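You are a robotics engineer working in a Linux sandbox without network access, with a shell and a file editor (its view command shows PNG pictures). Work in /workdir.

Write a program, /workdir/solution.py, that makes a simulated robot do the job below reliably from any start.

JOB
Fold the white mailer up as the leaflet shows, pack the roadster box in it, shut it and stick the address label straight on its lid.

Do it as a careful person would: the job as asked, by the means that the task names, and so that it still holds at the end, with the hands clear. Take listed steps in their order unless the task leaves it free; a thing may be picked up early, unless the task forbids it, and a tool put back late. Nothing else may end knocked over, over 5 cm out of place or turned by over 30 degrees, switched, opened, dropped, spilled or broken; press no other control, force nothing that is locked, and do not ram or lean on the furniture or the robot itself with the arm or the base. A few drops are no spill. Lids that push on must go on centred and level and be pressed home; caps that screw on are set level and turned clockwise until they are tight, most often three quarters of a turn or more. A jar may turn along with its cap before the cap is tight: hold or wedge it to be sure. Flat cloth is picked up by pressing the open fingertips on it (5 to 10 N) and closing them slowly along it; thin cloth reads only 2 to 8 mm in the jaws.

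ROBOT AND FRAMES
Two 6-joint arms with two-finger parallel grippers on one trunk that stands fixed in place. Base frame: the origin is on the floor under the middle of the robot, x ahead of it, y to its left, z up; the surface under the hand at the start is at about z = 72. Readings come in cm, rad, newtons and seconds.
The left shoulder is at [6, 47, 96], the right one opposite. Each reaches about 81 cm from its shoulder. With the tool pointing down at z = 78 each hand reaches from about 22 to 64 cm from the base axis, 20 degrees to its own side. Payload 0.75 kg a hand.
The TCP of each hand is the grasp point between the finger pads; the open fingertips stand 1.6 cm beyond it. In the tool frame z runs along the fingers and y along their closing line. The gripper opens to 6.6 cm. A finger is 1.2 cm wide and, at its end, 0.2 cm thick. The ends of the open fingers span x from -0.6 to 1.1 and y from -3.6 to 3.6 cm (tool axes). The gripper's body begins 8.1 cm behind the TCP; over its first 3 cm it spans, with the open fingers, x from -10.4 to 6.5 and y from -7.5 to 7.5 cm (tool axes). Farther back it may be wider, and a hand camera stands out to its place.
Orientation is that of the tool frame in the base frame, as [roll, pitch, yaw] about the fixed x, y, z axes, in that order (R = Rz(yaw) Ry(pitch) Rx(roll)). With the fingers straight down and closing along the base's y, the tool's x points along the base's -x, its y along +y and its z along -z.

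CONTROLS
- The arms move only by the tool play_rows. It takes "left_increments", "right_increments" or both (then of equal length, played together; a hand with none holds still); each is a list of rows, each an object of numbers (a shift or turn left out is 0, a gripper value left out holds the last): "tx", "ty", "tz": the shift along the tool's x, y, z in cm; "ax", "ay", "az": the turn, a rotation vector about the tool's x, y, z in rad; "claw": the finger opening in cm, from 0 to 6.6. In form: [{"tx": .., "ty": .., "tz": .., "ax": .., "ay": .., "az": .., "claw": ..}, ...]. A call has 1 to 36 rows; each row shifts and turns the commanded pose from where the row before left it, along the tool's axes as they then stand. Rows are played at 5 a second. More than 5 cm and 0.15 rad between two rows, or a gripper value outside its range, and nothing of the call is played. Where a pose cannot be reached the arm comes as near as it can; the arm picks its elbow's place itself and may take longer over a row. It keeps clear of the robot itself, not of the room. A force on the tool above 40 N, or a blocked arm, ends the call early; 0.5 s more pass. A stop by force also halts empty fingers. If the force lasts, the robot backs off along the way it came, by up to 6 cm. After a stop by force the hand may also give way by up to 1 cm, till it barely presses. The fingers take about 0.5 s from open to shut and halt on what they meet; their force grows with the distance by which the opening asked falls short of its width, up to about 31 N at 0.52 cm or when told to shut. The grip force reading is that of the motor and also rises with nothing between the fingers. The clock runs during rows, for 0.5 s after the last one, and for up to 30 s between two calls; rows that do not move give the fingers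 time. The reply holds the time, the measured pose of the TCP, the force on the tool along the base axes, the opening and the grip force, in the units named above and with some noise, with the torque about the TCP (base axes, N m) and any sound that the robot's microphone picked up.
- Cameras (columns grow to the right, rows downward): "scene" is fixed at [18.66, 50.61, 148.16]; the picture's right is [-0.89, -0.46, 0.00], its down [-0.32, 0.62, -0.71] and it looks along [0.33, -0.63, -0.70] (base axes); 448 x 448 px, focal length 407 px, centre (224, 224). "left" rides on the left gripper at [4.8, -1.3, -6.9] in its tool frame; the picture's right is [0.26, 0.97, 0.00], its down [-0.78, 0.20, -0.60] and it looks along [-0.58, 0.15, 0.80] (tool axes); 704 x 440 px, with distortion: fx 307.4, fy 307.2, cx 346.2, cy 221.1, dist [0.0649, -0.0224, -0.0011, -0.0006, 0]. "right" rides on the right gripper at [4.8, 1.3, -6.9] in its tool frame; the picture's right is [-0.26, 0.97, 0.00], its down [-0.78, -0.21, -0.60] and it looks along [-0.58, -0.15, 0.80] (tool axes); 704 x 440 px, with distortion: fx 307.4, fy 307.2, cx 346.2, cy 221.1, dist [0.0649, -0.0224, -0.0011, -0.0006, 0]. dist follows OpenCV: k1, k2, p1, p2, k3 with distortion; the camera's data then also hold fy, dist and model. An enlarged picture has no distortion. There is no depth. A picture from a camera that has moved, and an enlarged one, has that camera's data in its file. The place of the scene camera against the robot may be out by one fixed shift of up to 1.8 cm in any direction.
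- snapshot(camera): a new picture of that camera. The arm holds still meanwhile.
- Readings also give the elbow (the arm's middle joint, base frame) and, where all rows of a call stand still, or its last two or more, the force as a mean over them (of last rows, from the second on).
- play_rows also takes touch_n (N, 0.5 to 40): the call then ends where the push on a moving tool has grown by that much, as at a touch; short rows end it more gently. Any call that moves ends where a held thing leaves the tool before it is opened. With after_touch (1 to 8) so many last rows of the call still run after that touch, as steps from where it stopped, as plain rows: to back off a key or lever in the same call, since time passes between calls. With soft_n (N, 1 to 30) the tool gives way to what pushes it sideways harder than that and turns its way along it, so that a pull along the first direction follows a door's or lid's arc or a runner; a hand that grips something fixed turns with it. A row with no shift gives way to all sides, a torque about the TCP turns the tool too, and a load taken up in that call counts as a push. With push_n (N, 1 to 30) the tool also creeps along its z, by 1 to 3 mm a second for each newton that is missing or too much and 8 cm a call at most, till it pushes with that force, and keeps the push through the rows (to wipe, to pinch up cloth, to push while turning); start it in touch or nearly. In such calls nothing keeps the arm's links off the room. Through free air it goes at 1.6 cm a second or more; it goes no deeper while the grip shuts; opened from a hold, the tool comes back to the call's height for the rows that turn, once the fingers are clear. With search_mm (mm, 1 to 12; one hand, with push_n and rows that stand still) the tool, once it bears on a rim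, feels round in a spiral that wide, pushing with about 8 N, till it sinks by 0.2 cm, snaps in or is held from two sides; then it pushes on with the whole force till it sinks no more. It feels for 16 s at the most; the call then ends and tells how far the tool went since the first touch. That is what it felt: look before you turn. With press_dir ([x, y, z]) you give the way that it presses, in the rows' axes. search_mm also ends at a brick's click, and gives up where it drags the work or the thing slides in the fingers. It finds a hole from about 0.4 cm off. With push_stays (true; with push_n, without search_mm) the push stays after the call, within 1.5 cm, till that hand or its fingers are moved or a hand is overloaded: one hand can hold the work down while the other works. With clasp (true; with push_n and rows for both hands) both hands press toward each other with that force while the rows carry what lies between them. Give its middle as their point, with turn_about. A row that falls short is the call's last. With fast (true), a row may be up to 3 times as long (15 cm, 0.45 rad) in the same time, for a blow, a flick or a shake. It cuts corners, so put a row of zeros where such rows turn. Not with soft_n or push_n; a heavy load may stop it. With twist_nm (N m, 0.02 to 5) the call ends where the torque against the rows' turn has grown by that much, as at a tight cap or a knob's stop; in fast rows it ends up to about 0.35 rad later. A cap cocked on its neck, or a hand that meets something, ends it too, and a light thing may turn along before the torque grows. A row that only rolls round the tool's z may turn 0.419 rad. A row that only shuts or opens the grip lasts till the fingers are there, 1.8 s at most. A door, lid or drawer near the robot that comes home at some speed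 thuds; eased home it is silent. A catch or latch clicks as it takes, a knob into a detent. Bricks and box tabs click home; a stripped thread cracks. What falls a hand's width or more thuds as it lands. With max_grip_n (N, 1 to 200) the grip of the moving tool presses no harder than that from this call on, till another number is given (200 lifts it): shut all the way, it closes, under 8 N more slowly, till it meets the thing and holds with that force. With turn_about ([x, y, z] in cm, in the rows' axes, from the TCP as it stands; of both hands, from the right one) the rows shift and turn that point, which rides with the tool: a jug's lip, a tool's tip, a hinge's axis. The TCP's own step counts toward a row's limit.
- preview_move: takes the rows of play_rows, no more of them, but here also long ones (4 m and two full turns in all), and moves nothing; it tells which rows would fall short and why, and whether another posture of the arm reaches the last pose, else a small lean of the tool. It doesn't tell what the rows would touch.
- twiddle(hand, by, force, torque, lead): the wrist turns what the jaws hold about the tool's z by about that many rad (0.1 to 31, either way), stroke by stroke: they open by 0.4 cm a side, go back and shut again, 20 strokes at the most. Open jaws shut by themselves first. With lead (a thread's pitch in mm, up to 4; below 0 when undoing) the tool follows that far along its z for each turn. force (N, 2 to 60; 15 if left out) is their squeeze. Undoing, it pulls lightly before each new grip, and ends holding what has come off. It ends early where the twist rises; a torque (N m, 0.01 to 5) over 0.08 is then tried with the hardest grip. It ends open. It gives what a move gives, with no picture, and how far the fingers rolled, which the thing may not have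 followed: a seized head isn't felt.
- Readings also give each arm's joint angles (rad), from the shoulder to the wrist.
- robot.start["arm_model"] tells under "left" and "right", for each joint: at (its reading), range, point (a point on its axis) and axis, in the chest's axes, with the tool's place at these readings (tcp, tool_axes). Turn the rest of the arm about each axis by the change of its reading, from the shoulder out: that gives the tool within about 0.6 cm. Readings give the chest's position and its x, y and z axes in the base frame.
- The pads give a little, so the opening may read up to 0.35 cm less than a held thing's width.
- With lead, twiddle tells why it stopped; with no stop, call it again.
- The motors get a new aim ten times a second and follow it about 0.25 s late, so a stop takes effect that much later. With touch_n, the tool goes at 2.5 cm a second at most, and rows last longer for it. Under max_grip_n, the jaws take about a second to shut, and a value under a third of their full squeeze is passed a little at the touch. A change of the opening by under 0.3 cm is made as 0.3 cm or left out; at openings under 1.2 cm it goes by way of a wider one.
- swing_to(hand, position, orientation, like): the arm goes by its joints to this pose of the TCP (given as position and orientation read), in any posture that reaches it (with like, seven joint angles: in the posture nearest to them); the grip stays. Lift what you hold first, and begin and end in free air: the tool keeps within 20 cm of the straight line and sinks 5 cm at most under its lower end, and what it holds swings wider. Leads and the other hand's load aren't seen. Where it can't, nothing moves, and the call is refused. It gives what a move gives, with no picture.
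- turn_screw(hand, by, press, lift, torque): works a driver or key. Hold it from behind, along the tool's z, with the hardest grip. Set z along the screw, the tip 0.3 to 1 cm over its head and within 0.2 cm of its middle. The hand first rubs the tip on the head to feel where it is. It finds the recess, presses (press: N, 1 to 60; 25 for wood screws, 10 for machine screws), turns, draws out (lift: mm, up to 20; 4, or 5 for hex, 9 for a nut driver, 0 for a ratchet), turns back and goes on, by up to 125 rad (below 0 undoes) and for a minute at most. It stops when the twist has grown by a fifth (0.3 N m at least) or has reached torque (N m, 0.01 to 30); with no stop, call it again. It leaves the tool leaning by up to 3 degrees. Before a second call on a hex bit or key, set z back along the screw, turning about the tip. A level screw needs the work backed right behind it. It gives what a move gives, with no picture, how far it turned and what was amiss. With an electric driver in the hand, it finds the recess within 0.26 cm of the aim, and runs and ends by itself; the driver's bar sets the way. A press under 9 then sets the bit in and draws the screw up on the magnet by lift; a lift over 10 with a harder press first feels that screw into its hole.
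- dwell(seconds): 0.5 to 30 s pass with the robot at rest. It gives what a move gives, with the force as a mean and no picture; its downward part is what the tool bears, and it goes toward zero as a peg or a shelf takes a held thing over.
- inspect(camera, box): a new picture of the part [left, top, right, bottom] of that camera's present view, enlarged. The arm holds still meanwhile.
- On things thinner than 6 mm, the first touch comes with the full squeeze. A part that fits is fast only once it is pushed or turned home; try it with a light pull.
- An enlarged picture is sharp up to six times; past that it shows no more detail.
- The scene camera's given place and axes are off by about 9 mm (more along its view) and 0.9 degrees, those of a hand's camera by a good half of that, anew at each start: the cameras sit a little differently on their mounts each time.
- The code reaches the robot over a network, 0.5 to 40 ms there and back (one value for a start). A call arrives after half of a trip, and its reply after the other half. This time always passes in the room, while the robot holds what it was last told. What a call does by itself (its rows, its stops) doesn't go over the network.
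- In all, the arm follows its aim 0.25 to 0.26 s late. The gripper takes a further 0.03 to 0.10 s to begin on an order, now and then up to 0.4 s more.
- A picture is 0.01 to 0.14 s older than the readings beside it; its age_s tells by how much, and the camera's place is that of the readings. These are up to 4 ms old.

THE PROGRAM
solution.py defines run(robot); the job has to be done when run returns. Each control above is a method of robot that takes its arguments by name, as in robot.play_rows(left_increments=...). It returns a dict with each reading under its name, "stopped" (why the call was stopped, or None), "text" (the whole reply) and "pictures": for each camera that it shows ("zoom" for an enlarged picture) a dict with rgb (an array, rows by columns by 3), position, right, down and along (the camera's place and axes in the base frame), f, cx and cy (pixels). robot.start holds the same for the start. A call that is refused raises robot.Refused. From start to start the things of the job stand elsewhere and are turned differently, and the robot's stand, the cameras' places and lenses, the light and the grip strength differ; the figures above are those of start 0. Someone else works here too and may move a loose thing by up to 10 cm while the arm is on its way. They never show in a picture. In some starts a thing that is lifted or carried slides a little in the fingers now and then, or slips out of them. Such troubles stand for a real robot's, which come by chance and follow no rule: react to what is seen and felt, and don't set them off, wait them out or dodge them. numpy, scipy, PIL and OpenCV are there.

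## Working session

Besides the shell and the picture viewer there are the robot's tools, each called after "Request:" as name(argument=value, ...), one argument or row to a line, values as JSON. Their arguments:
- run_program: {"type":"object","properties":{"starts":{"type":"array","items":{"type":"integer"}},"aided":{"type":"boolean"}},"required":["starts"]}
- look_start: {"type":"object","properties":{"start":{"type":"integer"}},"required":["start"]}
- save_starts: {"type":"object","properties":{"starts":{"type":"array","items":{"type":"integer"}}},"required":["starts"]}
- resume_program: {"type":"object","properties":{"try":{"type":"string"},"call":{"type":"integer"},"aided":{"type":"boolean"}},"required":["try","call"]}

Start 0 reads:
t: 0.0
left_position: [33.05, 12.73, 102.27]
left_orientation: [3.131, -0.009, 3.142]
left_force: [0.6, -0.3, 0.6]
left_moment: [0.01, 0.02, 0.02]
left_grip_width: 6.6
left_gripper_force: 0.0
left_joint angles: [0.902, 0.278, 0.0, 1.325, 0.0, 1.553, 0.901]
left_elbow: [14.68, 36.01, 123.21]
right_position: [37.74, -18.01, 100.83]
right_orientation: [-3.133, -0.011, -3.14]
right_force: [-0.6, 0.4, 0.0]
right_moment: [0.02, -0.04, 0.0]
right_grip_width: 6.6
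right_gripper_force: 0.0
right_joint angles: [0.74, 0.257, 0.0, 1.405, 0.0, 1.496, 0.738]
right_elbow: [15.88, -37.99, 123.5]
chest position: [-0.0, -0.0, 95.99]
chest axes: [[1.0, 0.0, 0.0], [0.0, 1.0, 0.0], [0.0, 0.0, 1.0]]
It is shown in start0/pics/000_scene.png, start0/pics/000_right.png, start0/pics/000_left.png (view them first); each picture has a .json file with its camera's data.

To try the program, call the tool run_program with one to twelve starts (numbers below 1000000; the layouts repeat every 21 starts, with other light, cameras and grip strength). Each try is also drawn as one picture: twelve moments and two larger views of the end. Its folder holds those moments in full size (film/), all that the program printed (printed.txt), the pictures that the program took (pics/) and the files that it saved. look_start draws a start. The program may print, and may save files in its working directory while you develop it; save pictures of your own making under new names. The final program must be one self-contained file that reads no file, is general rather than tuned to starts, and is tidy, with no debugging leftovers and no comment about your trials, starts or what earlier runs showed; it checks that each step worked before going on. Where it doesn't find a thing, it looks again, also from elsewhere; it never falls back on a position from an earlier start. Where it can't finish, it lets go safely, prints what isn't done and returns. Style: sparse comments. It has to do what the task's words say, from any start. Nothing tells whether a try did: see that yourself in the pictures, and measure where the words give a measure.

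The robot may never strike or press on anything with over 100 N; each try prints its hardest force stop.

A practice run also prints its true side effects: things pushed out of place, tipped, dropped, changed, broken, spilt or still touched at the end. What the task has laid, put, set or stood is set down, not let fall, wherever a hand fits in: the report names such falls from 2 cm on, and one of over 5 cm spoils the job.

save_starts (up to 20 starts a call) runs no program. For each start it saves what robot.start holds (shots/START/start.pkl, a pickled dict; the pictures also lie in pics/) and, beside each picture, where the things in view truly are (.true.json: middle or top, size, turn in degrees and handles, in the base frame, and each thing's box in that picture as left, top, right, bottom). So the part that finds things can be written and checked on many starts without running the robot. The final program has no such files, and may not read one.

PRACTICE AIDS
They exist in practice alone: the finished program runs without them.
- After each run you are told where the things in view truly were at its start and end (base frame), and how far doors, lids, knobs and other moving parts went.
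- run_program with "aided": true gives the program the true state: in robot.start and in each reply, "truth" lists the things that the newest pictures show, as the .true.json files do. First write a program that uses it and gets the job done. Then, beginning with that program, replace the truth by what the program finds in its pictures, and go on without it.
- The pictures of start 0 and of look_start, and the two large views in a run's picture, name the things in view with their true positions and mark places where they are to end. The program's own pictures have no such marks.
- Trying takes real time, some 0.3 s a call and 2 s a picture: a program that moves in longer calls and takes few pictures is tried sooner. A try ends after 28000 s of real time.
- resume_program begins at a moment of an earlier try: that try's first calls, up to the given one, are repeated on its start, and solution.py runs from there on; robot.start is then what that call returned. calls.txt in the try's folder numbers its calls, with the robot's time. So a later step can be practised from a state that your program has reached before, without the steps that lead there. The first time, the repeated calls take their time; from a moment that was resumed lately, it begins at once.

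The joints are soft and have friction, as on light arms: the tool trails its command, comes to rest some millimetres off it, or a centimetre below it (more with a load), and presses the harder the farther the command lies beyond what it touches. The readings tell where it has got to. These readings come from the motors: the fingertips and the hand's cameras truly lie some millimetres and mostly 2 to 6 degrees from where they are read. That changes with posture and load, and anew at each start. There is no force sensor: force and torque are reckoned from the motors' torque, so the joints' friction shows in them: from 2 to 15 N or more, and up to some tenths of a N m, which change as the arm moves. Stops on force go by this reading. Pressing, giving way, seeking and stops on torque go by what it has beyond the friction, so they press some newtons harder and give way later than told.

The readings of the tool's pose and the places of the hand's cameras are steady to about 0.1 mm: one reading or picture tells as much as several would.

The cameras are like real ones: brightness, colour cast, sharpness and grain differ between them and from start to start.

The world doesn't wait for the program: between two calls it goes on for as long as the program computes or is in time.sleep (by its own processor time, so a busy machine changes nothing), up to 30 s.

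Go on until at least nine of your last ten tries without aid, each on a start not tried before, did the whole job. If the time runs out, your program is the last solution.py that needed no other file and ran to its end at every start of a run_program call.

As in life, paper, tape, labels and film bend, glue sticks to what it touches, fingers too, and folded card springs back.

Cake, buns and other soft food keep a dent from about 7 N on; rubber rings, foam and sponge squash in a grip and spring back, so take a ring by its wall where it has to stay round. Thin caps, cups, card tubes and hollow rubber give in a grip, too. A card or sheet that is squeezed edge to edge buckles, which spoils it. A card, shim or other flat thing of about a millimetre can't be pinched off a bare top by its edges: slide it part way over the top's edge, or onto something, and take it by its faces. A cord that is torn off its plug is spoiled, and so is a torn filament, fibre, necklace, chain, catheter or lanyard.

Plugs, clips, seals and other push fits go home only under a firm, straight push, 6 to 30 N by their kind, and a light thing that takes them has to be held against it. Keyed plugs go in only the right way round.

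```bash
cd /workdir; ls -laR . | head -50; cat start0/pics/*.json; nproc; free -g; python3 -c "import sys; print(sys.version)"; pip list 2>/dev/null
```

```text
.:
total 16
drwxr-xr-x  4 agent agent 4096 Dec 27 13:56 .
drwxr-xr-x 22 root  root  4096 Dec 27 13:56 ..
drwxr-xr-x  2 agent agent 4096 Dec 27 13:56 pics
drwxr-xr-x  3 agent agent 4096 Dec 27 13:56 start0

./pics:
total 8
drwxr-xr-x 2 agent agent 4096 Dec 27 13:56 .
drwxr-xr-x 4 agent agent 4096 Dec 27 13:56 ..

./start0:
total 12
drwxr-xr-x 3 agent agent 4096 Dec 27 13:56 .
drwxr-xr-x 4 agent agent 4096 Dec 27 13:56 ..
drwxr-xr-x 2 agent agent 4096 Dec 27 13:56 pics

./start0/pics:
total 1196
drwxr-xr-x 2 agent agent   4096 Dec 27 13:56 .
drwxr-xr-x 3 agent agent   4096 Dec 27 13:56 ..
-rw-r--r-- 1 agent agent    275 Jan  1  1970 000_left.json
-rw-r--r-- 1 agent agent 444708 Jan  1  1970 000_left.png
-rw-r--r-- 1 agent agent    279 Jan  1  1970 000_right.json
-rw-r--r-- 1 agent agent 430991 Jan  1  1970 000_right.png
-rw-r--r-- 1 agent agent    195 Jan  1  1970 000_scene.json
-rw-r--r-- 1 agent agent 321737 Jan  1  1970 000_scene.png
{"position": [28.39, 11.45, 109.26], "right": [-0.2541, 0.9672, 0.0114], "down": [0.7806, 0.1981, 0.5927], "along": [0.5711, 0.1595, -0.8053], "f": 307.4, "cx": 346.2, "cy": 221.1, "fy": 307.2, "dist": [0.0649, -0.0224, -0.0011, -0.0006, 0], "model": "radial", "age_s": 0.11}{"position": [33.02, -16.65, 107.79], "right": [0.2554, 0.9667, -0.0127], "down": [0.7816, -0.1987, 0.5913], "along": [0.5691, -0.1609, -0.8064], "f": 307.4, "cx": 346.2, "cy": 221.1, "fy": 307.2, "dist": [0.0649, -0.0224, -0.0011, -0.0006, 0], "model": "radial", "age_s": 0.106}{"position": [18.66, 50.61, 148.16], "right": [-0.8865, -0.4627, 0.0], "down": [-0.3243, 0.6214, -0.7133], "along": [0.33, -0.6323, -0.7009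], "f": 406.8, "cx": 224.0, "cy": 224.0, "age_s": 0.099}2
               total        used        free      shared  buff/cache   available
Mem:               3           0           3           0           0           3
Swap:              0           0           0
3.13.15 (main, Aug  5 2026, 12:25:43) [GCC 15.3.0]
```

View /workdir/start0/pics/000_scene.png

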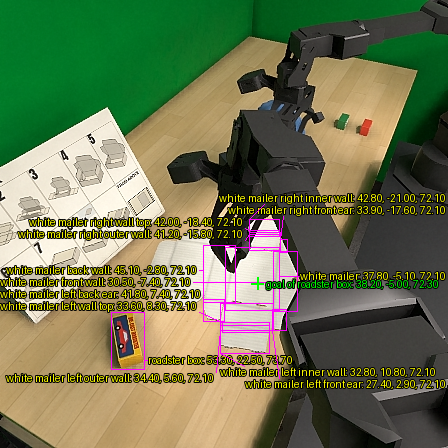

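View /workdir/start0/pics/000_right.png

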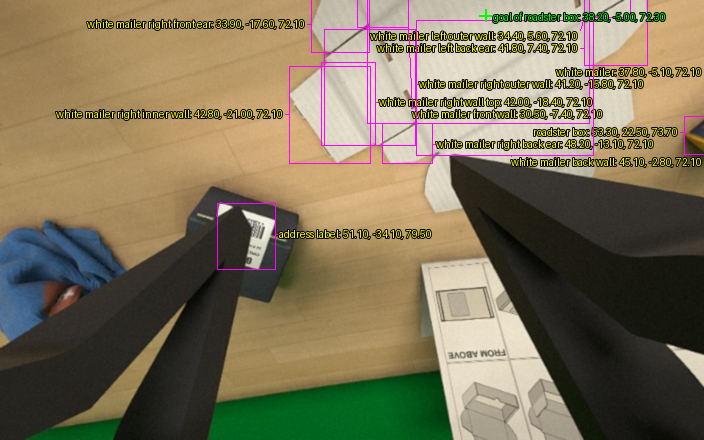

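View /workdir/start0/pics/000_left.png

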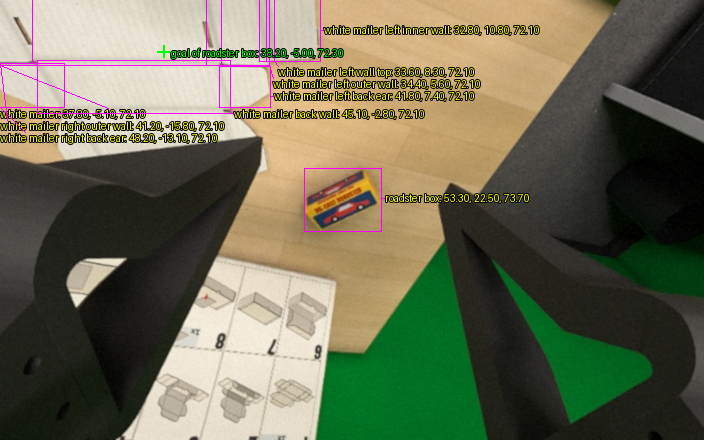

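Request:
save_starts(
  starts=[0,1,2,3,4,5,6,7,8,9,10,11,12,13,14,15,16,17,18,19],
)

```text
shots/0: start.pkl, pics/000_scene.true.json, pics/000_right.true.json, pics/000_left.true.json
shots/1: start.pkl, pics/000_scene.true.json, pics/000_right.true.json, pics/000_left.true.json
shots/2: start.pkl, pics/000_scene.true.json, pics/000_right.true.json, pics/000_left.true.json
shots/3: start.pkl, pics/000_scene.true.json, pics/000_right.true.json, pics/000_left.true.json
shots/4: start.pkl, pics/000_scene.true.json, pics/000_right.true.json, pics/000_left.true.json
shots/5: start.pkl, pics/000_scene.true.json, pics/000_right.true.json, pics/000_left.true.json
shots/6: start.pkl, pics/000_scene.true.json, pics/000_right.true.json, pics/000_left.true.json
shots/7: start.pkl, pics/000_scene.true.json, pics/000_right.true.json, pics/000_left.true.json
shots/8: start.pkl, pics/000_scene.true.json, pics/000_right.true.json, pics/000_left.true.json
shots/9: start.pkl, pics/000_scene.true.json, pics/000_right.true.json, pics/000_left.true.json
shots/10: start.pkl, pics/000_scene.true.json, pics/000_right.true.json, pics/000_left.true.json
shots/11: start.pkl, pics/000_scene.true.json, pics/000_right.true.json, pics/000_left.true.json
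shots/12: start.pkl, pics/000_scene.true.json, pics/000_right.true.json, pics/000_left.true.json
shots/13: start.pkl, pics/000_scene.true.json, pics/000_right.true.json, pics/000_left.true.json
shots/14: start.pkl, pics/000_scene.true.json, pics/000_right.true.json, pics/000_left.true.json
shots/15: start.pkl, pics/000_scene.true.json, pics/000_right.true.json, pics/000_left.true.json
shots/16: start.pkl, pics/000_scene.true.json, pics/000_right.true.json, pics/000_left.true.json
shots/17: start.pkl, pics/000_scene.true.json, pics/000_right.true.json, pics/000_left.true.json
shots/18: start.pkl, pics/000_scene.true.json, pics/000_right.true.json, pics/000_left.true.json
shots/19: start.pkl, pics/000_scene.true.json, pics/000_right.true.json, pics/000_left.true.json
```

```bash
cd /workdir; ls -R shots | head -40; ls pics | head; python3 -c "
import numpy, scipy, PIL, cv2
print(numpy.__version__, scipy.__version__, PIL.__version__, cv2.__version__)
try:
    import matplotlib; print('mpl', matplotlib.__version__)
except Exception as e: print(e)
"
```

```text
shots:
0
1
10
11
12
13
14
15
16
17
18
19
2
3
4
5
6
7
8
9

shots/0:
pics
start.pkl

shots/0/pics:
000_left.json
000_left.png
000_left.true.json
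000_right.json
000_right.png
000_right.true.json
000_scene.json
000_scene.png
000_scene.true.json

shots/1:
pics
start.pkl
2.3.5 1.16.1 12.3.0 4.12.0
No module named 'matplotlib'
```

```bash
cd /workdir; for c in scene left right; do python3 -c "
import json
d=json.load(open('shots/0/pics/000_$c.true.json'))
print(type(d))
for x in (d if isinstance(d,list) else d.items()): print(x)
"; done; python3 -c "
import pickle
d=pickle.load(open('shots/0/start.pkl','rb'))
for k,v in d.items():
    if k!='pictures': print(k,':',v)
for k,v in d['pictures'].items(): print(k,{a:(b if a!='rgb' else b.shape) for a,b in v.items()})
"
```

```text
<class 'dict'>
('time_s', 0.0)
('things', [{'name': 'white mailer', 'centre': [37.8, -5.1, 72.1], 'size': [17.6, 10.5, 0.3], 'yaw': -73.0, 'tilt': 0, 'foot_top_z': [72.0, 72.3], 'box': [225, 247, 279, 310]}, {'name': 'roadster box', 'centre': [53.3, 22.5, 73.7], 'size': [10.0, 4.4, 3.4], 'yaw': 136.0, 'tilt': 0, 'foot_top_z': [72.0, 75.4], 'box': [111, 312, 144, 369]}, {'name': 'white mailer inside', 'top': [38.2, -5.0, 72.3], 'size': [13.2, 7.8], 'yaw': -73.0}, {'name': 'address label', 'centre': [51.1, -34.1, 79.5], 'size': [6.0, 8.0, 0.0], 'yaw': -127.0, 'tilt': 0, 'foot_top_z': [79.4, 79.6]}, {'name': 'white mailer right front ear', 'centre': [33.9, -17.6, 72.1], 'handles': [[34.8, -19.2, 72.1]], 'moves': 'turns', 'axis': [-0.95, -0.3, 0.0], 'pivot': [33.0, -15.5, 72.1], 'now': -0.0, 'shut_open': [90.0, 0.0], 'box': [280, 239, 287, 252]}, {'name': 'white mailer right outer wall', 'centre': [41.2, -15.8, 72.1], 'moves': 'turns', 'axis': [-0.95, -0.3, 0.0], 'pivot': [40.4, -13.5, 72.1], 'now': -0.0, 'shut_open': [90.0, 0.0], 'box': [249, 232, 280, 250]}, {'name': 'white mailer right wall top', 'centre': [42.0, -18.4, 72.1], 'moves': 'turns',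 'axis': [-0.95, -0.3, 0.0], 'pivot': [41.9, -18.1, 72.1], 'now': 0.0, 'shut_open': [90.0, 0.0], 'box': [249, 230, 279, 236]}, {'name': 'white mailer right inner wall', 'centre': [42.8, -21.0, 72.1], 'handles': [[43.3, -22.5, 72.1]], 'moves': 'turns', 'axis': [-0.95, -0.3, 0.0], 'pivot': [42.1, -18.7, 72.1], 'now': 0.0, 'shut_open': [90.0, 0.0], 'box': [249, 219, 279, 234]}, {'name': 'white mailer left inner wall', 'centre': [32.8, 10.8, 72.1], 'handles': [[32.3, 12.3, 72.1]], 'moves': 'turns', 'axis': [0.95, 0.3, 0.0], 'pivot': [33.5, 8.6, 72.1], 'now': 0.0, 'shut_open': [90.0, 0.0], 'box': [220, 325, 269, 353]}, {'name': 'white mailer left wall top', 'centre': [33.6, 8.3, 72.1], 'moves': 'turns', 'axis': [0.95, 0.3, 0.0], 'pivot': [33.7, 7.9, 72.1], 'now': 0.0, 'shut_open': [90.0, 0.0], 'box': [222, 322, 269, 332]}, {'name': 'white mailer right back ear', 'centre': [48.2, -13.1, 72.1], 'handles': [[48.4, -14.9, 72.1]], 'moves': 'turns', 'axis': [-0.95, -0.3, 0.0], 'pivot': [47.7, -10.9, 72.1], 'now': 0.0, 'shut_open': [90.0, 0.0]}, {'name': 'white mailer left outer wall', 'centre': [34.4, 5.6, 72.1], 'moves': 'turns', 'axis': [0.95, 0.3, 0.0], 'pivot': [35.2, 3.3, 72.1], 'now': -0.0, 'shut_open': [90.0, 0.0], 'box': [220, 303, 273, 330]}, {'name': 'white mailer front wall', 'centre': [30.5, -7.4, 72.1], 'moves': 'turns', 'axis': [-0.3, 0.95, 0.0], 'pivot': [32.8, -6.7, 72.1], 'now': 0.0, 'shut_open': [90.0, 0.0], 'box': [273, 251, 297, 311]}, {'name': 'white mailer left back ear', 'centre': [41.8, 7.4, 72.1], 'handles': [[40.9, 9.0, 72.1]], 'moves': 'turns', 'axis': [0.95, 0.3, 0.0], 'pivot': [42.6, 5.3, 72.1], 'now': 0.0, 'shut_open': [90.0, 0.0], 'box': [203, 299, 224, 321]}, {'name': 'white mailer left front ear', 'centre': [27.4, 2.9, 72.1], 'handles': [[27.3, 4.7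, 72.1]], 'moves': 'turns', 'axis': [0.95, 0.3, 0.0], 'pivot': [27.9, 0.7, 72.1], 'now': -0.0, 'shut_open': [90.0, 0.0], 'box': [272, 309, 286, 330]}, {'name': 'white mailer back wall', 'centre': [45.1, -2.8, 72.1], 'moves': 'turns', 'axis': [0.3, -0.95, 0.0], 'pivot': [42.8, -3.5, 72.1], 'now': -0.0, 'shut_open': [90.0, 0.0], 'box': [203, 245, 235, 302]}])
<class 'dict'>
('time_s', 0.0)
('things', [{'name': 'white mailer', 'centre': [37.8, -5.1, 72.1], 'size': [17.6, 10.5, 0.3], 'yaw': -73.0, 'tilt': 0, 'foot_top_z': [72.0, 72.3], 'box': [-5, -7, 221, 65]}, {'name': 'roadster box', 'centre': [53.3, 22.5, 73.7], 'size': [10.0, 4.4, 3.4], 'yaw': 136.0, 'tilt': 0, 'foot_top_z': [72.0, 75.4], 'box': [304, 168, 381, 231]}, {'name': 'white mailer inside', 'top': [38.2, -5.0, 72.3], 'size': [13.2, 7.8], 'yaw': -73.0}, {'name': 'address label', 'centre': [51.1, -34.1, 79.5], 'size': [6.0, 8.0, 0.0], 'yaw': -127.0, 'tilt': 0, 'foot_top_z': [79.4, 79.6]}, {'name': 'white mailer right front ear', 'centre': [33.9, -17.6, 72.1], 'handles': [[34.8, -19.2, 72.1]], 'moves': 'turns', 'axis': [-0.95, -0.3, 0.0], 'pivot': [33.0, -15.5, 72.1], 'now': -0.0, 'shut_open': [90.0, 0.0]}, {'name': 'white mailer right outer wall', 'centre': [41.2, -15.8, 72.1], 'moves': 'turns', 'axis': [-0.95, -0.3, 0.0], 'pivot': [40.4, -13.5, 72.1], 'now': -0.0, 'shut_open': [90.0, 0.0], 'box': [-17, -7, 32, 63]}, {'name': 'white mailer right wall top', 'centre': [42.0, -18.4, 72.1], 'moves': 'turns', 'axis': [-0.95, -0.3, 0.0], 'pivot': [41.9, -18.1, 72.1], 'now': 0.0, 'shut_open': [90.0, 0.0]}, {'name': 'white mailer right inner wall', 'centre': [42.8, -21.0, 72.1], 'handles': [[43.3, -22.5, 72.1]], 'moves': 'turns', 'axis': [-0.95, -0.3, 0.0], 'pivot': [42.1, -18.7, 72.1], 'now': 0.0, 'shut_open': [90.0, 0.0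]}, {'name': 'white mailer left inner wall', 'centre': [32.8, 10.8, 72.1], 'handles': [[32.3, 12.3, 72.1]], 'moves': 'turns', 'axis': [0.95, 0.3, 0.0], 'pivot': [33.5, 8.6, 72.1], 'now': 0.0, 'shut_open': [90.0, 0.0], 'box': [266, -2, 320, 61]}, {'name': 'white mailer left wall top', 'centre': [33.6, 8.3, 72.1], 'moves': 'turns', 'axis': [0.95, 0.3, 0.0], 'pivot': [33.7, 7.9, 72.1], 'now': 0.0, 'shut_open': [90.0, 0.0], 'box': [259, -3, 274, 61]}, {'name': 'white mailer right back ear', 'centre': [48.2, -13.1, 72.1], 'handles': [[48.4, -14.9, 72.1]], 'moves': 'turns', 'axis': [-0.95, -0.3, 0.0], 'pivot': [47.7, -10.9, 72.1], 'now': 0.0, 'shut_open': [90.0, 0.0], 'box': [-13, 63, 64, 107]}, {'name': 'white mailer left outer wall', 'centre': [34.4, 5.6, 72.1], 'moves': 'turns', 'axis': [0.95, 0.3, 0.0], 'pivot': [35.2, 3.3, 72.1], 'now': -0.0, 'shut_open': [90.0, 0.0], 'box': [206, -4, 269, 65]}, {'name': 'white mailer front wall', 'centre': [30.5, -7.4, 72.1], 'moves': 'turns', 'axis': [-0.3, 0.95, 0.0], 'pivot': [32.8, -6.7, 72.1], 'now': 0.0, 'shut_open': [90.0, 0.0]}, {'name': 'white mailer left back ear', 'centre': [41.8, 7.4, 72.1], 'handles': [[40.9, 9.0, 72.1]], 'moves': 'turns', 'axis': [0.95, 0.3, 0.0], 'pivot': [42.6, 5.3, 72.1], 'now': 0.0, 'shut_open': [90.0, 0.0], 'box': [219, 66, 270, 107]}, {'name': 'white mailer left front ear', 'centre': [27.4, 2.9, 72.1], 'handles': [[27.3, 4.7, 72.1]], 'moves': 'turns', 'axis': [0.95, 0.3, 0.0], 'pivot': [27.9, 0.7, 72.1], 'now': -0.0, 'shut_open': [90.0, 0.0]}, {'name': 'white mailer back wall', 'centre': [45.1, -2.8, 72.1], 'moves': 'turns', 'axis': [0.3, -0.95, 0.0], 'pivot': [42.8, -3.5, 72.1], 'now': -0.0, 'shut_open': [90.0, 0.0], 'box': [37, 60, 230, 113]}])
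<class 'dict'>
('time_s', 0.0)
('things', [{'name': 'white mailer', 'centre': [37.8, -5.1, 72.1], 'size': [17.6, 10.5, 0.3], 'yaw': -73.0, 'tilt': 0, 'foot_top_z': [72.0, 72.3], 'box': [367, -6, 589, 123]}, {'name': 'roadster box', 'centre': [53.3, 22.5, 73.7], 'size': [10.0, 4.4, 3.4], 'yaw': 136.0, 'tilt': 0, 'foot_top_z': [72.0, 75.4], 'box': [684, 116, 707, 154]}, {'name': 'white mailer inside', 'top': [38.2, -5.0, 72.3], 'size': [13.2, 7.8], 'yaw': -73.0}, {'name': 'address label', 'centre': [51.1, -34.1, 79.5], 'size': [6.0, 8.0, 0.0], 'yaw': -127.0, 'tilt': 0, 'foot_top_z': [79.4, 79.6], 'box': [217, 203, 275, 269]}, {'name': 'white mailer right front ear', 'centre': [33.9, -17.6, 72.1], 'handles': [[34.8, -19.2, 72.1]], 'moves': 'turns', 'axis': [-0.95, -0.3, 0.0], 'pivot': [33.0, -15.5, 72.1], 'now': -0.0, 'shut_open': [90.0, 0.0], 'box': [311, -2, 369, 52]}, {'name': 'white mailer right outer wall', 'centre': [41.2, -15.8, 72.1], 'moves': 'turns', 'axis': [-0.95, -0.3, 0.0], 'pivot': [40.4, -13.5, 72.1], 'now': -0.0, 'shut_open': [90.0, 0.0], 'box': [324, 29, 415, 145]}, {'name': 'white mailer right wall top', 'centre': [42.0, -18.4, 72.1], 'moves': 'turns', 'axis': [-0.95, -0.3, 0.0], 'pivot': [41.9, -18.1, 72.1], 'now': 0.0, 'shut_open': [90.0, 0.0], 'box': [321, 62, 375, 145]}, {'name': 'white mailer right inner wall', 'centre': [42.8, -21.0, 72.1], 'handles': [[43.3, -22.5, 72.1]], 'moves': 'turns', 'axis': [-0.95, -0.3, 0.0], 'pivot': [42.1, -18.7, 72.1], 'now': 0.0, 'shut_open': [90.0, 0.0], 'box': [289, 66, 370, 163]}, {'name': 'white mailer left inner wall', 'centre': [32.8, 10.8, 72.1], 'handles': [[32.3, 12.3, 72.1]], 'moves': 'turns', 'axis': [0.95, 0.3, 0.0], 'pivot': [33.5, 8.6, 72.1], 'now': 0.0, 'shut_open': [90.0, 0.0]}, {'name': 'white mailer left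 wall top', 'centre': [33.6, 8.3, 72.1], 'moves': 'turns', 'axis': [0.95, 0.3, 0.0], 'pivot': [33.7, 7.9, 72.1], 'now': 0.0, 'shut_open': [90.0, 0.0]}, {'name': 'white mailer right back ear', 'centre': [48.2, -13.1, 72.1], 'handles': [[48.4, -14.9, 72.1]], 'moves': 'turns', 'axis': [-0.95, -0.3, 0.0], 'pivot': [47.7, -10.9, 72.1], 'now': 0.0, 'shut_open': [90.0, 0.0], 'box': [382, 123, 432, 163]}, {'name': 'white mailer left outer wall', 'centre': [34.4, 5.6, 72.1], 'moves': 'turns', 'axis': [0.95, 0.3, 0.0], 'pivot': [35.2, 3.3, 72.1], 'now': -0.0, 'shut_open': [90.0, 0.0], 'box': [584, -6, 630, 17]}, {'name': 'white mailer front wall', 'centre': [30.5, -7.4, 72.1], 'moves': 'turns', 'axis': [-0.3, 0.95, 0.0], 'pivot': [32.8, -6.7, 72.1], 'now': 0.0, 'shut_open': [90.0, 0.0], 'box': [357, -2, 408, 27]}, {'name': 'white mailer left back ear', 'centre': [41.8, 7.4, 72.1], 'handles': [[40.9, 9.0, 72.1]], 'moves': 'turns', 'axis': [0.95, 0.3, 0.0], 'pivot': [42.6, 5.3, 72.1], 'now': 0.0, 'shut_open': [90.0, 0.0], 'box': [584, -6, 647, 65]}, {'name': 'white mailer left front ear', 'centre': [27.4, 2.9, 72.1], 'handles': [[27.3, 4.7, 72.1]], 'moves': 'turns', 'axis': [0.95, 0.3, 0.0], 'pivot': [27.9, 0.7, 72.1], 'now': -0.0, 'shut_open': [90.0, 0.0]}, {'name': 'white mailer back wall', 'centre': [45.1, -2.8, 72.1], 'moves': 'turns', 'axis': [0.3, -0.95, 0.0], 'pivot': [42.8, -3.5, 72.1], 'now': -0.0, 'shut_open': [90.0, 0.0], 'box': [416, 20, 593, 155]}])
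stopped : None
text : t: 0.0
left_position: [33.05, 12.73, 102.27]
left_orientation: [3.131, -0.009, 3.142]
left_force: [0.6, -0.3, 0.6]
left_moment: [0.01, 0.02, 0.02]
left_grip_width: 6.6
left_gripper_force: 0.0
left_joint angles: [0.902, 0.278, 0.0, 1.325, 0.0, 1.553, 0.901]
left_elbow: [14.68, 36.01, 123.21]
right_position: [37.74, -18.01, 100.83]
right_orientation: [-3.133, -0.011, -3.14]
right_force: [-0.6, 0.4, 0.0]
right_moment: [0.02, -0.04, 0.0]
right_grip_width: 6.6
right_gripper_force: 0.0
right_joint angles: [0.74, 0.257, 0.0, 1.405, 0.0, 1.496, 0.738]
right_elbow: [15.88, -37.99, 123.5]
chest position: [-0.0, -0.0, 95.99]
chest axes: [[1.0, 0.0, 0.0], [0.0, 1.0, 0.0], [0.0, 0.0, 1.0]]
t : 0.0
left_position : [33.05, 12.73, 102.27]
left_orientation : [3.131, -0.009, 3.142]
left_force : [0.6, -0.3, 0.6]
left_moment : [0.01, 0.02, 0.02]
left_grip_width : 6.6
left_gripper_force : 0.0
left_joint angles : [0.902, 0.278, 0.0, 1.325, 0.0, 1.553, 0.901]
left_elbow : [14.68, 36.01, 123.21]
right_position : [37.74, -18.01, 100.83]
right_orientation : [-3.133, -0.011, -3.14]
right_force : [-0.6, 0.4, 0.0]
right_moment : [0.02, -0.04, 0.0]
right_grip_width : 6.6
right_gripper_force : 0.0
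right_joint angles : [0.74, 0.257, 0.0, 1.405, 0.0, 1.496, 0.738]
right_elbow : [15.88, -37.99, 123.5]
chest position : [-0.0, -0.0, 95.99]
chest axes : [[1.0, 0.0, 0.0], [0.0, 1.0, 0.0], [0.0, 0.0, 1.0]]
arm_model : {'left': {'at': [0.90251, 0.27821, 0.0, 1.3247, 0.00017, 1.55247, 0.90111], 'range': [[-3.05433, 3.05433], [-1.81514, 1.22173], [0.0, 0.0], [0.03491, 3.10669], [-3.05433, 3.05433], [-1.8326, 2.19911], [-3.05433, 3.05433]], 'point': [[6.0, 47.0, -4.8], [6.0, 47.0, 0.0], [6.0, 47.0, 0.0], [14.65, 36.04, 27.21], [27.04, 20.35, 26.57], [33.24, 12.51, 26.25], [33.14, 12.62, 15.77]], 'axis': [[0.0, 0.0, -1.0], [0.7848, 0.6197, 0.0], [0.0, 0.0, 0.0], [0.7848, 0.6197, 0.0], [-0.6194, 0.7844, 0.0322], [0.7848, 0.6197, -0.0001], [0.0087, -0.0108, 0.9999]], 'slides': [False, False, False, False, False, False, False], 'tcp': [33.07, 12.72, 6.27], 'tool_axes': [[-1.0, 0.0005, 0.0079], [0.0006, 0.9999, 0.0108], [-0.0079, 0.0108, -0.9999]]}, 'right': {'at': [0.74054, 0.25674, 0.0, 1.40429, 0.00035, 1.49505, 0.7381], 'range': [[-3.05433, 3.05433], [-1.81514, 1.22173], [0.0, 0.0], [0.03491, 3.10669], [-3.05433, 3.05433], [-1.8326, 2.19911], [-3.05433, 3.05433]], 'point': [[6.0, -47.0, -4.81], [6.0, -47.0, 0.0], [6.0, -47.0, 0.0], [15.88, -37.97, 27.5], [30.58, -24.54, 25.7], [37.93, -17.82, 24.8], [37.82, -17.92, 14.33]], 'axis': [[0.0, 0.0, 1.0], [-0.6746, 0.7382, 0.0], [0.0, 0.0, 0.0], [-0.6746, 0.7382, 0.0], [0.7351, 0.6719, -0.0902], [-0.6746, 0.7382, 0.0003], [-0.011, -0.0096, -0.9999]], 'slides': [False, False, False, False, False, False, False], 'tcp': [37.72, -18.01, 4.83], 'tool_axes': [[-0.9999, -0.0016, 0.0102], [-0.0017, 1.0, -0.0095], [-0.0102, -0.0096, -0.9999]]}}
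scene {'position': array([ 18.66,  50.61, 148.16]), 'right': array([-0.8865, -0.4627,  0.    ]), 'down': array([-0.3243,  0.6214, -0.7133]), 'along': array([ 0.33  , -0.6323, -0.7009]), 'f': 406.8, 'cx': 224.0, 'cy': 224.0, 'age_s': 0.099, 'rgb': (448, 448, 3)}
right {'position': array([ 33.02, -16.65, 107.79]), 'right': array([ 0.2554,  0.9667, -0.0127]), 'down': array([ 0.7816, -0.1987,  0.5913]), 'along': array([ 0.5691, -0.1609, -0.8064]), 'f': 307.4, 'cx': 346.2, 'cy': 221.1, 'fy': 307.2, 'dist': array([ 0.0649, -0.0224, -0.0011, -0.0006,  0.    ]), 'model': 'radial', 'age_s': 0.106, 'rgb': (440, 704, 3)}
left {'position': array([ 28.39,  11.45, 109.26]), 'right': array([-0.2541,  0.9672,  0.0114]), 'down': array([0.7806, 0.1981, 0.5927]), 'along': array([ 0.5711,  0.1595, -0.8053]), 'f': 307.4, 'cx': 346.2, 'cy': 221.1, 'fy': 307.2, 'dist': array([ 0.0649, -0.0224, -0.0011, -0.0006,  0.    ]), 'model': 'radial', 'age_s': 0.11, 'rgb': (440, 704, 3)}
```

```bash
cd /workdir; mkdir -p v; python3 -c "
from PIL import Image
for part,rng in enumerate([range(0,12),range(12,20)]):
    W=Image.new('RGB',(448*4,448*3))
    for n,i in enumerate(rng):
        W.paste(Image.open(f'shots/{i}/pics/000_scene.png'),((n%4)*448,(n//4)*448))
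    W.save(f'v/scenes{part}.png')
"
```

```text
(no output)
```

View /workdir/v/scenes0.png

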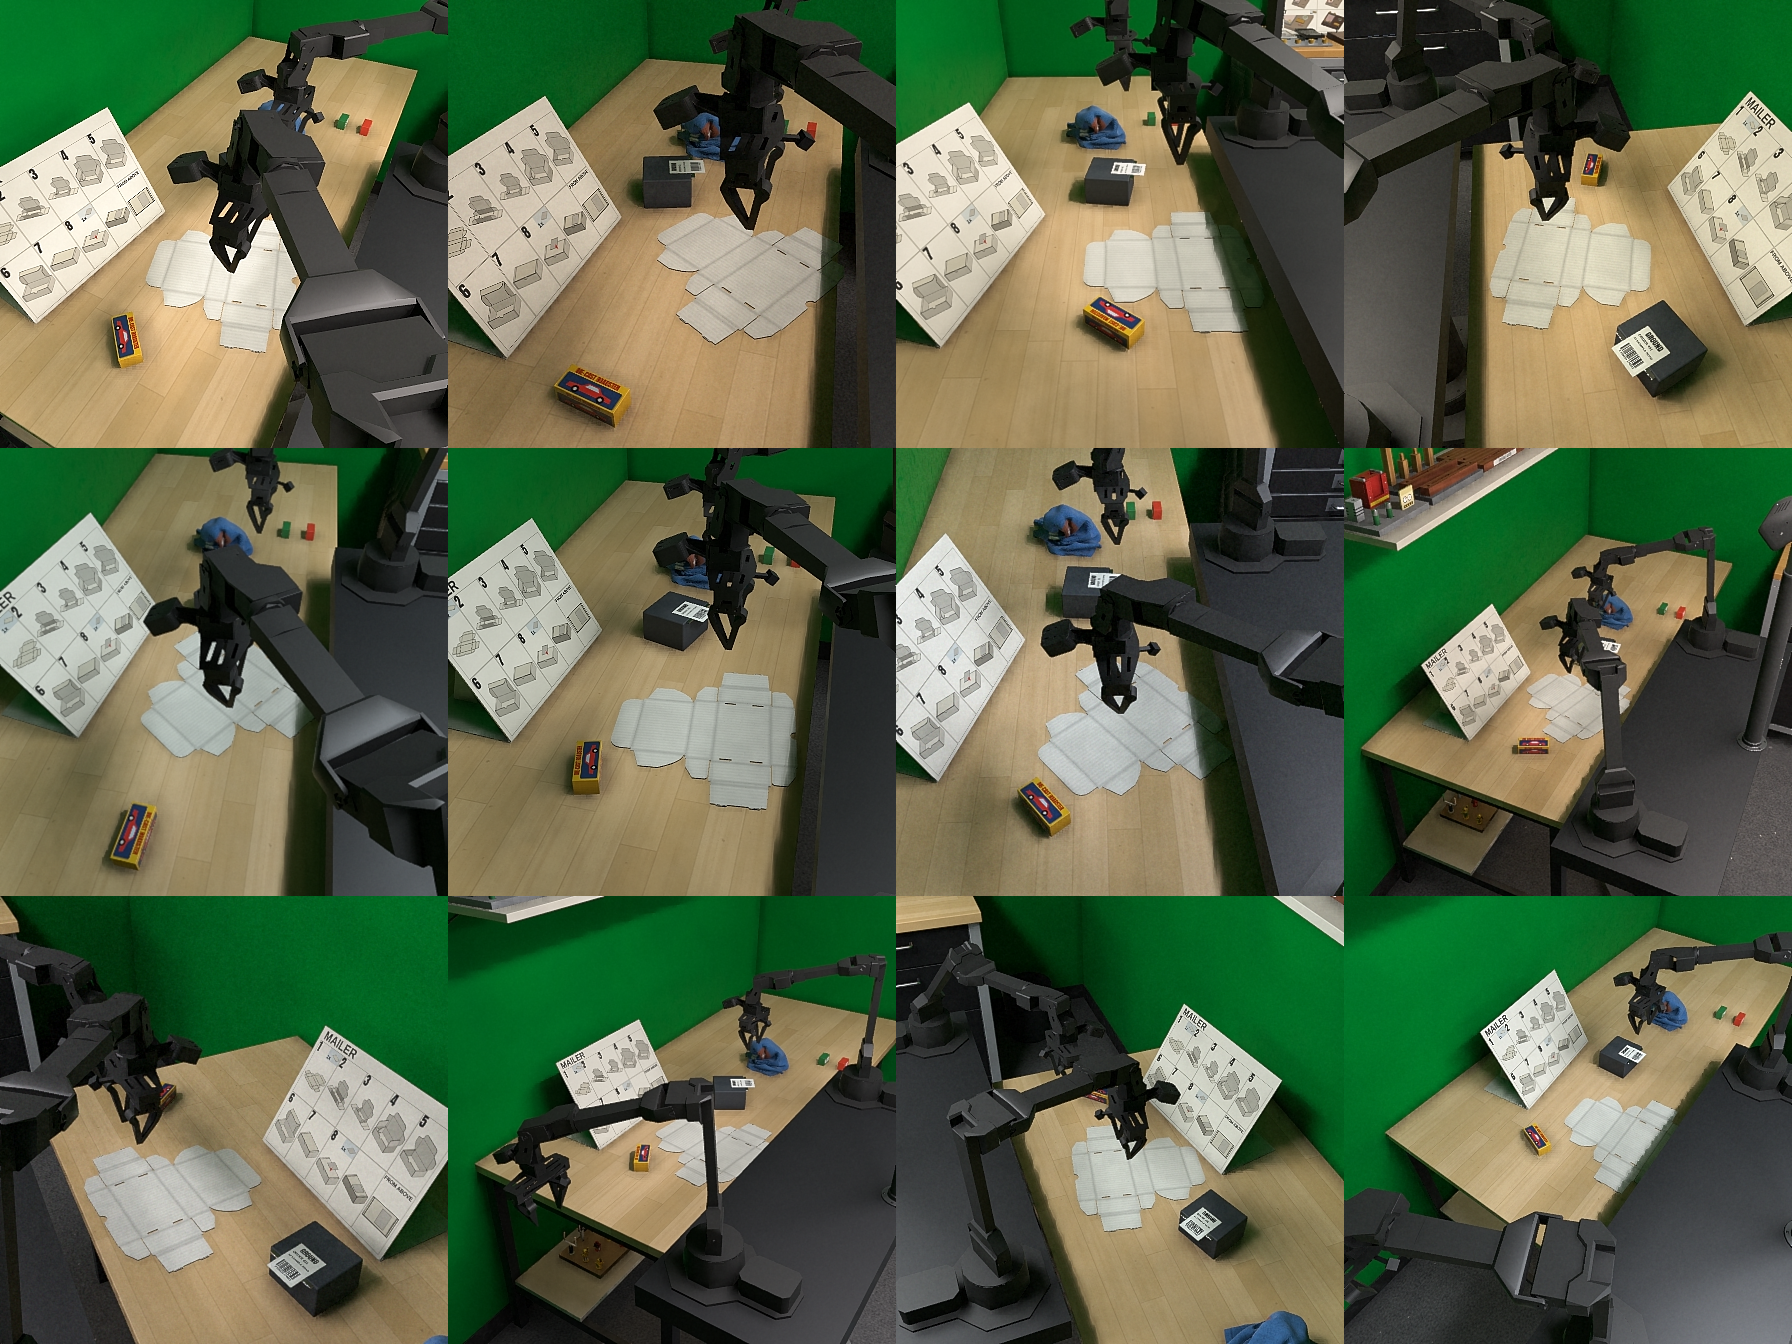

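```bash
cd /workdir; python3 -c "
import json,pickle
names=set()
for i in range(20):
    T={}
    for c in ['scene','left','right']:
        for t in json.load(open(f'shots/{i}/pics/000_{c}.true.json'))['things']: T[t['name']]=t
    names|=set(T)
    d=pickle.load(open(f'shots/{i}/start.pkl','rb'))
    s=f'{i:2d} '
    for n in ['white mailer','roadster box','address label']:
        t=T.get(n)
        s+=(f\"{t['centre']} {t['size']} {t['yaw']} | \" if t else 'none | ')
    print(s)
    print('     L',d['left_position'],'R',d['right_position'],'chest',d['chest position'], 'cam',d['pictures']['scene']['position'], d['pictures']['scene']['f'], d['arm_model']['left']['point'][1])
print(names)
"
```

```text
 0 [37.8, -5.1, 72.1] [17.6, 10.5, 0.3] -73.0 | [53.3, 22.5, 73.7] [10.0, 4.4, 3.4] 136.0 | [51.1, -34.1, 79.5] [6.0, 8.0, 0.0] -127.0 | 
     L [33.05, 12.73, 102.27] R [37.74, -18.01, 100.83] chest [-0.0, -0.0, 95.99] cam [ 18.66  50.61 148.16] 406.8 [6.0, 47.0, 0.0]
 1 [32.9, -14.3, 72.1] [17.6, 10.5, 0.3] -121.0 | [53.3, 19.5, 73.7] [10.0, 4.4, 3.4] 170.0 | [55.3, -39.5, 79.5] [6.0, 8.0, 0.0] -72.0 | 
     L [34.78, 6.63, 101.46] R [37.46, -29.27, 99.19] chest [0.01, -0.01, 96.01] cam [ 29.93  58.71 134.59] 494.3 [6.0, 47.0, 0.0]
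 2 [26.8, -6.6, 72.1] [17.6, 10.5, 0.3] -90.0 | [45.3, 11.2, 73.7] [10.0, 4.4, 3.4] -39.0 | [41.4, -34.8, 79.5] [6.0, 8.0, 0.0] -98.0 | 
     L [35.36, 2.73, 102.38] R [42.4, -37.16, 100.63] chest [-0.02, 0.0, 95.99] cam [ 44.97  63.   130.09] 442.8 [6.0, 47.0, 0.0]
 3 [37.0, -5.6, 72.1] [17.6, 10.5, 0.3] -107.0 | [53.1, 20.5, 73.7] [10.0, 4.4, 3.4] -110.0 | [51.1, -35.5, 79.5] [6.0, 8.0, 0.0] -67.0 | 
     L [40.59, 10.03, 95.92] R [37.38, -18.86, 102.11] chest [0.02, -0.0, 95.99] cam [ 35.92 -62.87 146.45] 409.2 [6.0, 47.0, 0.0]
 4 [37.1, -18.5, 72.1] [17.6, 10.5, 0.3] -36.0 | [49.3, 21.7, 73.7] [10.0, 4.4, 3.4] 88.0 | [41.1, -39.3, 79.5] [6.0, 8.0, 0.0] -119.0 | 
     L [35.06, 4.5, 97.73] R [36.94, -40.94, 100.04] chest [0.01, -0.0, 96.0] cam [ 28.81  48.99 145.66] 425.1 [6.0, 47.0, 0.0]
 5 [32.4, -2.4, 72.1] [17.6, 10.5, 0.3] -83.0 | [56.9, 15.1, 73.7] [10.0, 4.4, 3.4] -73.0 | [48.8, -32.7, 79.5] [6.0, 8.0, 0.0] -107.0 | 
     L [34.23, 9.1, 101.72] R [41.82, -23.58, 99.31] chest [0.02, 0.0, 96.01] cam [ 24.4   88.35 150.04] 615.4 [6.0, 47.0, 0.0]
 6 [32.4, -4.1, 72.1] [17.6, 10.5, 0.3] -51.0 | [53.0, 19.2, 73.7] [10.0, 4.4, 3.4] 128.0 | [40.6, -40.8, 79.5] [6.0, 8.0, 0.0] -95.0 | 
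     L [39.73, 13.08, 95.76] R [38.8, -26.47, 102.26] chest [-0.02, -0.01, 96.0] cam [ 41.68  78.67 165.52] 592.5 [6.0, 47.0, 0.0]
 7 [35.3, -5.4, 72.1] [17.6, 10.5, 0.3] -106.0 | [43.4, 20.7, 73.7] [10.0, 4.4, 3.4] -155.0 | [39.6, -34.6, 79.5] [6.0, 8.0, 0.0] -83.0 | 
     L [34.04, 9.85, 102.58] R [42.91, -31.68, 98.13] chest [0.0, -0.0, 96.01] cam [-27.98 146.98 212.82] 615.4 [6.0, 47.0, 0.0]
 8 [37.9, -1.5, 72.1] [17.6, 10.5, 0.3] -85.0 | [53.6, 31.9, 73.7] [10.0, 4.4, 3.4] 41.0 | [52.9, -34.6, 79.5] [6.0, 8.0, 0.0] -79.0 | 
     L [33.68, 10.94, 98.89] R [32.72, -13.58, 101.54] chest [0.01, 0.01, 96.01] cam [  9.32 -92.24 159.79] 615.4 [6.0, 47.0, 0.0]
 9 [33.4, -8.1, 72.1] [17.6, 10.5, 0.3] -98.0 | [52.2, 10.1, 73.7] [10.0, 4.4, 3.4] -60.0 | [44.6, -39.5, 79.5] [6.0, 8.0, 0.0] -57.0 | 
     L [38.01, 63.78, 96.7] R [38.95, -33.71, 98.83] chest [0.01, 0.0, 96.0] cam [-42.2  132.44 182.38] 615.4 [6.0, 47.0, 0.0]
10 [42.3, -16.0, 72.1] [17.6, 10.5, 0.3] -102.0 | [48.9, 16.5, 73.7] [10.0, 4.4, 3.4] -46.0 | [53.9, -44.5, 79.5] [6.0, 8.0, 0.0] -69.0 | 
     L [35.42, 0.22, 95.7] R [38.39, -34.41, 101.36] chest [0.01, -0.0, 96.02] cam [   4.72 -125.51  193.16] 615.4 [6.0, 47.0, 0.0]
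11 [26.9, -10.2, 72.1] [17.6, 10.5, 0.3] -89.0 | [52.7, 8.4, 73.7] [10.0, 4.4, 3.4] 157.0 | [46.2, -38.1, 79.5] [6.0, 8.0, 0.0] -91.0 | 
     L [39.17, 62.03, 104.85] R [41.06, -30.74, 98.73] chest [0.02, -0.01, 96.01] cam [  1.3   61.96 168.97] 390.0 [6.0, 47.0, 0.0]
12 [32.0, -13.7, 72.1] [17.6, 10.5, 0.3] -61.0 | [47.3, 10.9, 73.7] [10.0, 4.4, 3.4] -115.0 | [43.4, -47.8, 79.5] [6.0, 8.0, 0.0] -92.0 | 
     L [28.99, -0.82, 103.65] R [41.33, -39.08, 105.18] chest [-0.01, 0.0, 95.99] cam [ 42.14  38.9  150.74] 403.4 [6.0, 47.0, 0.0]
13 [31.1, -15.9, 72.1] [17.6, 10.5, 0.3] -109.0 | [44.9, 9.9, 73.7] [10.0, 4.4, 3.4] -139.0 | [44.1, -47.3, 79.5] [6.0, 8.0, 0.0] -79.0 | 
     L [28.99, 1.52, 105.13] R [37.78, -44.48, 96.15] chest [0.01, -0.0, 95.98] cam [   7.32 -105.68  159.84] 615.4 [6.0, 47.0, 0.0]
14 [37.0, -9.2, 72.1] [17.6, 10.5, 0.3] -65.0 | [54.9, 23.5, 73.7] [10.0, 4.4, 3.4] 81.0 | [58.7, -35.1, 79.5] [6.0, 8.0, 0.0] -58.0 | 
     L [34.11, 9.7, 102.8] R [27.91, -75.77, 96.75] chest [0.01, -0.0, 96.01] cam [ -5.42 -60.71 169.22] 394.7 [6.0, 47.0, 0.0]
15 [41.5, -11.1, 72.1] [17.6, 10.5, 0.3] -124.0 | [55.5, 18.3, 73.7] [10.0, 4.4, 3.4] 58.0 | [55.8, -44.5, 79.5] [6.0, 8.0, 0.0] -83.0 | 
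     L [41.42, 5.83, 95.1] R [47.71, -33.18, 98.87] chest [0.01, 0.0, 96.02] cam [ 22.33 106.52 190.13] 615.4 [6.0, 47.0, 0.0]
16 [31.0, -11.9, 72.1] [17.6, 10.5, 0.3] -121.0 | [48.2, 21.9, 73.7] [10.0, 4.4, 3.4] -100.0 | [54.7, -40.7, 79.5] [6.0, 8.0, 0.0] -107.0 | 
     L [28.9, 1.83, 103.59] R [40.66, -33.56, 102.55] chest [0.02, -0.01, 96.01] cam [  2.62 -44.23 159.8 ] 398.5 [6.0, 47.0, 0.0]
17 [36.6, -10.0, 72.1] [17.6, 10.5, 0.3] -119.0 | [51.1, 19.2, 73.7] [10.0, 4.4, 3.4] -19.0 | [46.9, -38.4, 79.5] [6.0, 8.0, 0.0] -56.0 | 
     L [34.41, 8.21, 99.02] R [43.54, -26.19, 100.98] chest [-0.01, -0.02, 96.0] cam [ 20.84  70.25 167.41] 615.4 [6.0, 47.0, 0.0]
18 [32.9, -2.8, 72.1] [17.6, 10.5, 0.3] -75.0 | [56.7, 20.3, 73.7] [10.0, 4.4, 3.4] -138.0 | [52.7, -31.3, 79.5] [6.0, 8.0, 0.0] -125.0 | 
     L [32.68, 13.76, 105.98] R [37.57, -18.39, 99.7] chest [-0.0, 0.01, 96.01] cam [ 14.16  59.56 137.3 ] 510.9 [6.0, 47.0, 0.0]
19 [28.4, -5.6, 72.1] [17.6, 10.5, 0.3] -103.0 | [50.2, 19.4, 73.7] [10.0, 4.4, 3.4] 73.0 | [43.2, -33.8, 79.5] [6.0, 8.0, 0.0] -84.0 | 
     L [34.77, 6.99, 100.38] R [48.26, -34.94, 98.54] chest [0.0, 0.0, 96.01] cam [  0.24 -68.66 181.89] 615.4 [6.0, 47.0, 0.0]
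{'white mailer left inner wall', 'label feeder', 'blue t-shirt', 'white mailer front wall', 'white mailer left back ear', 'white mailer inside', 'white mailer', 'green size sign', 'white mailer left outer wall', 'address label', 'white mailer right outer wall', 'white mailer left front ear', 'red price sign', 'white mailer tuck flap', 'white mailer back wall', 'white mailer right front ear', 'white mailer right inner wall', 'white mailer right back ear', 'white mailer lid', 'white mailer left wall top', 'mailer leaflet', 'white mailer left lid wing', 'roadster box', 'white mailer right wall top', 'white mailer right lid wing'}
```

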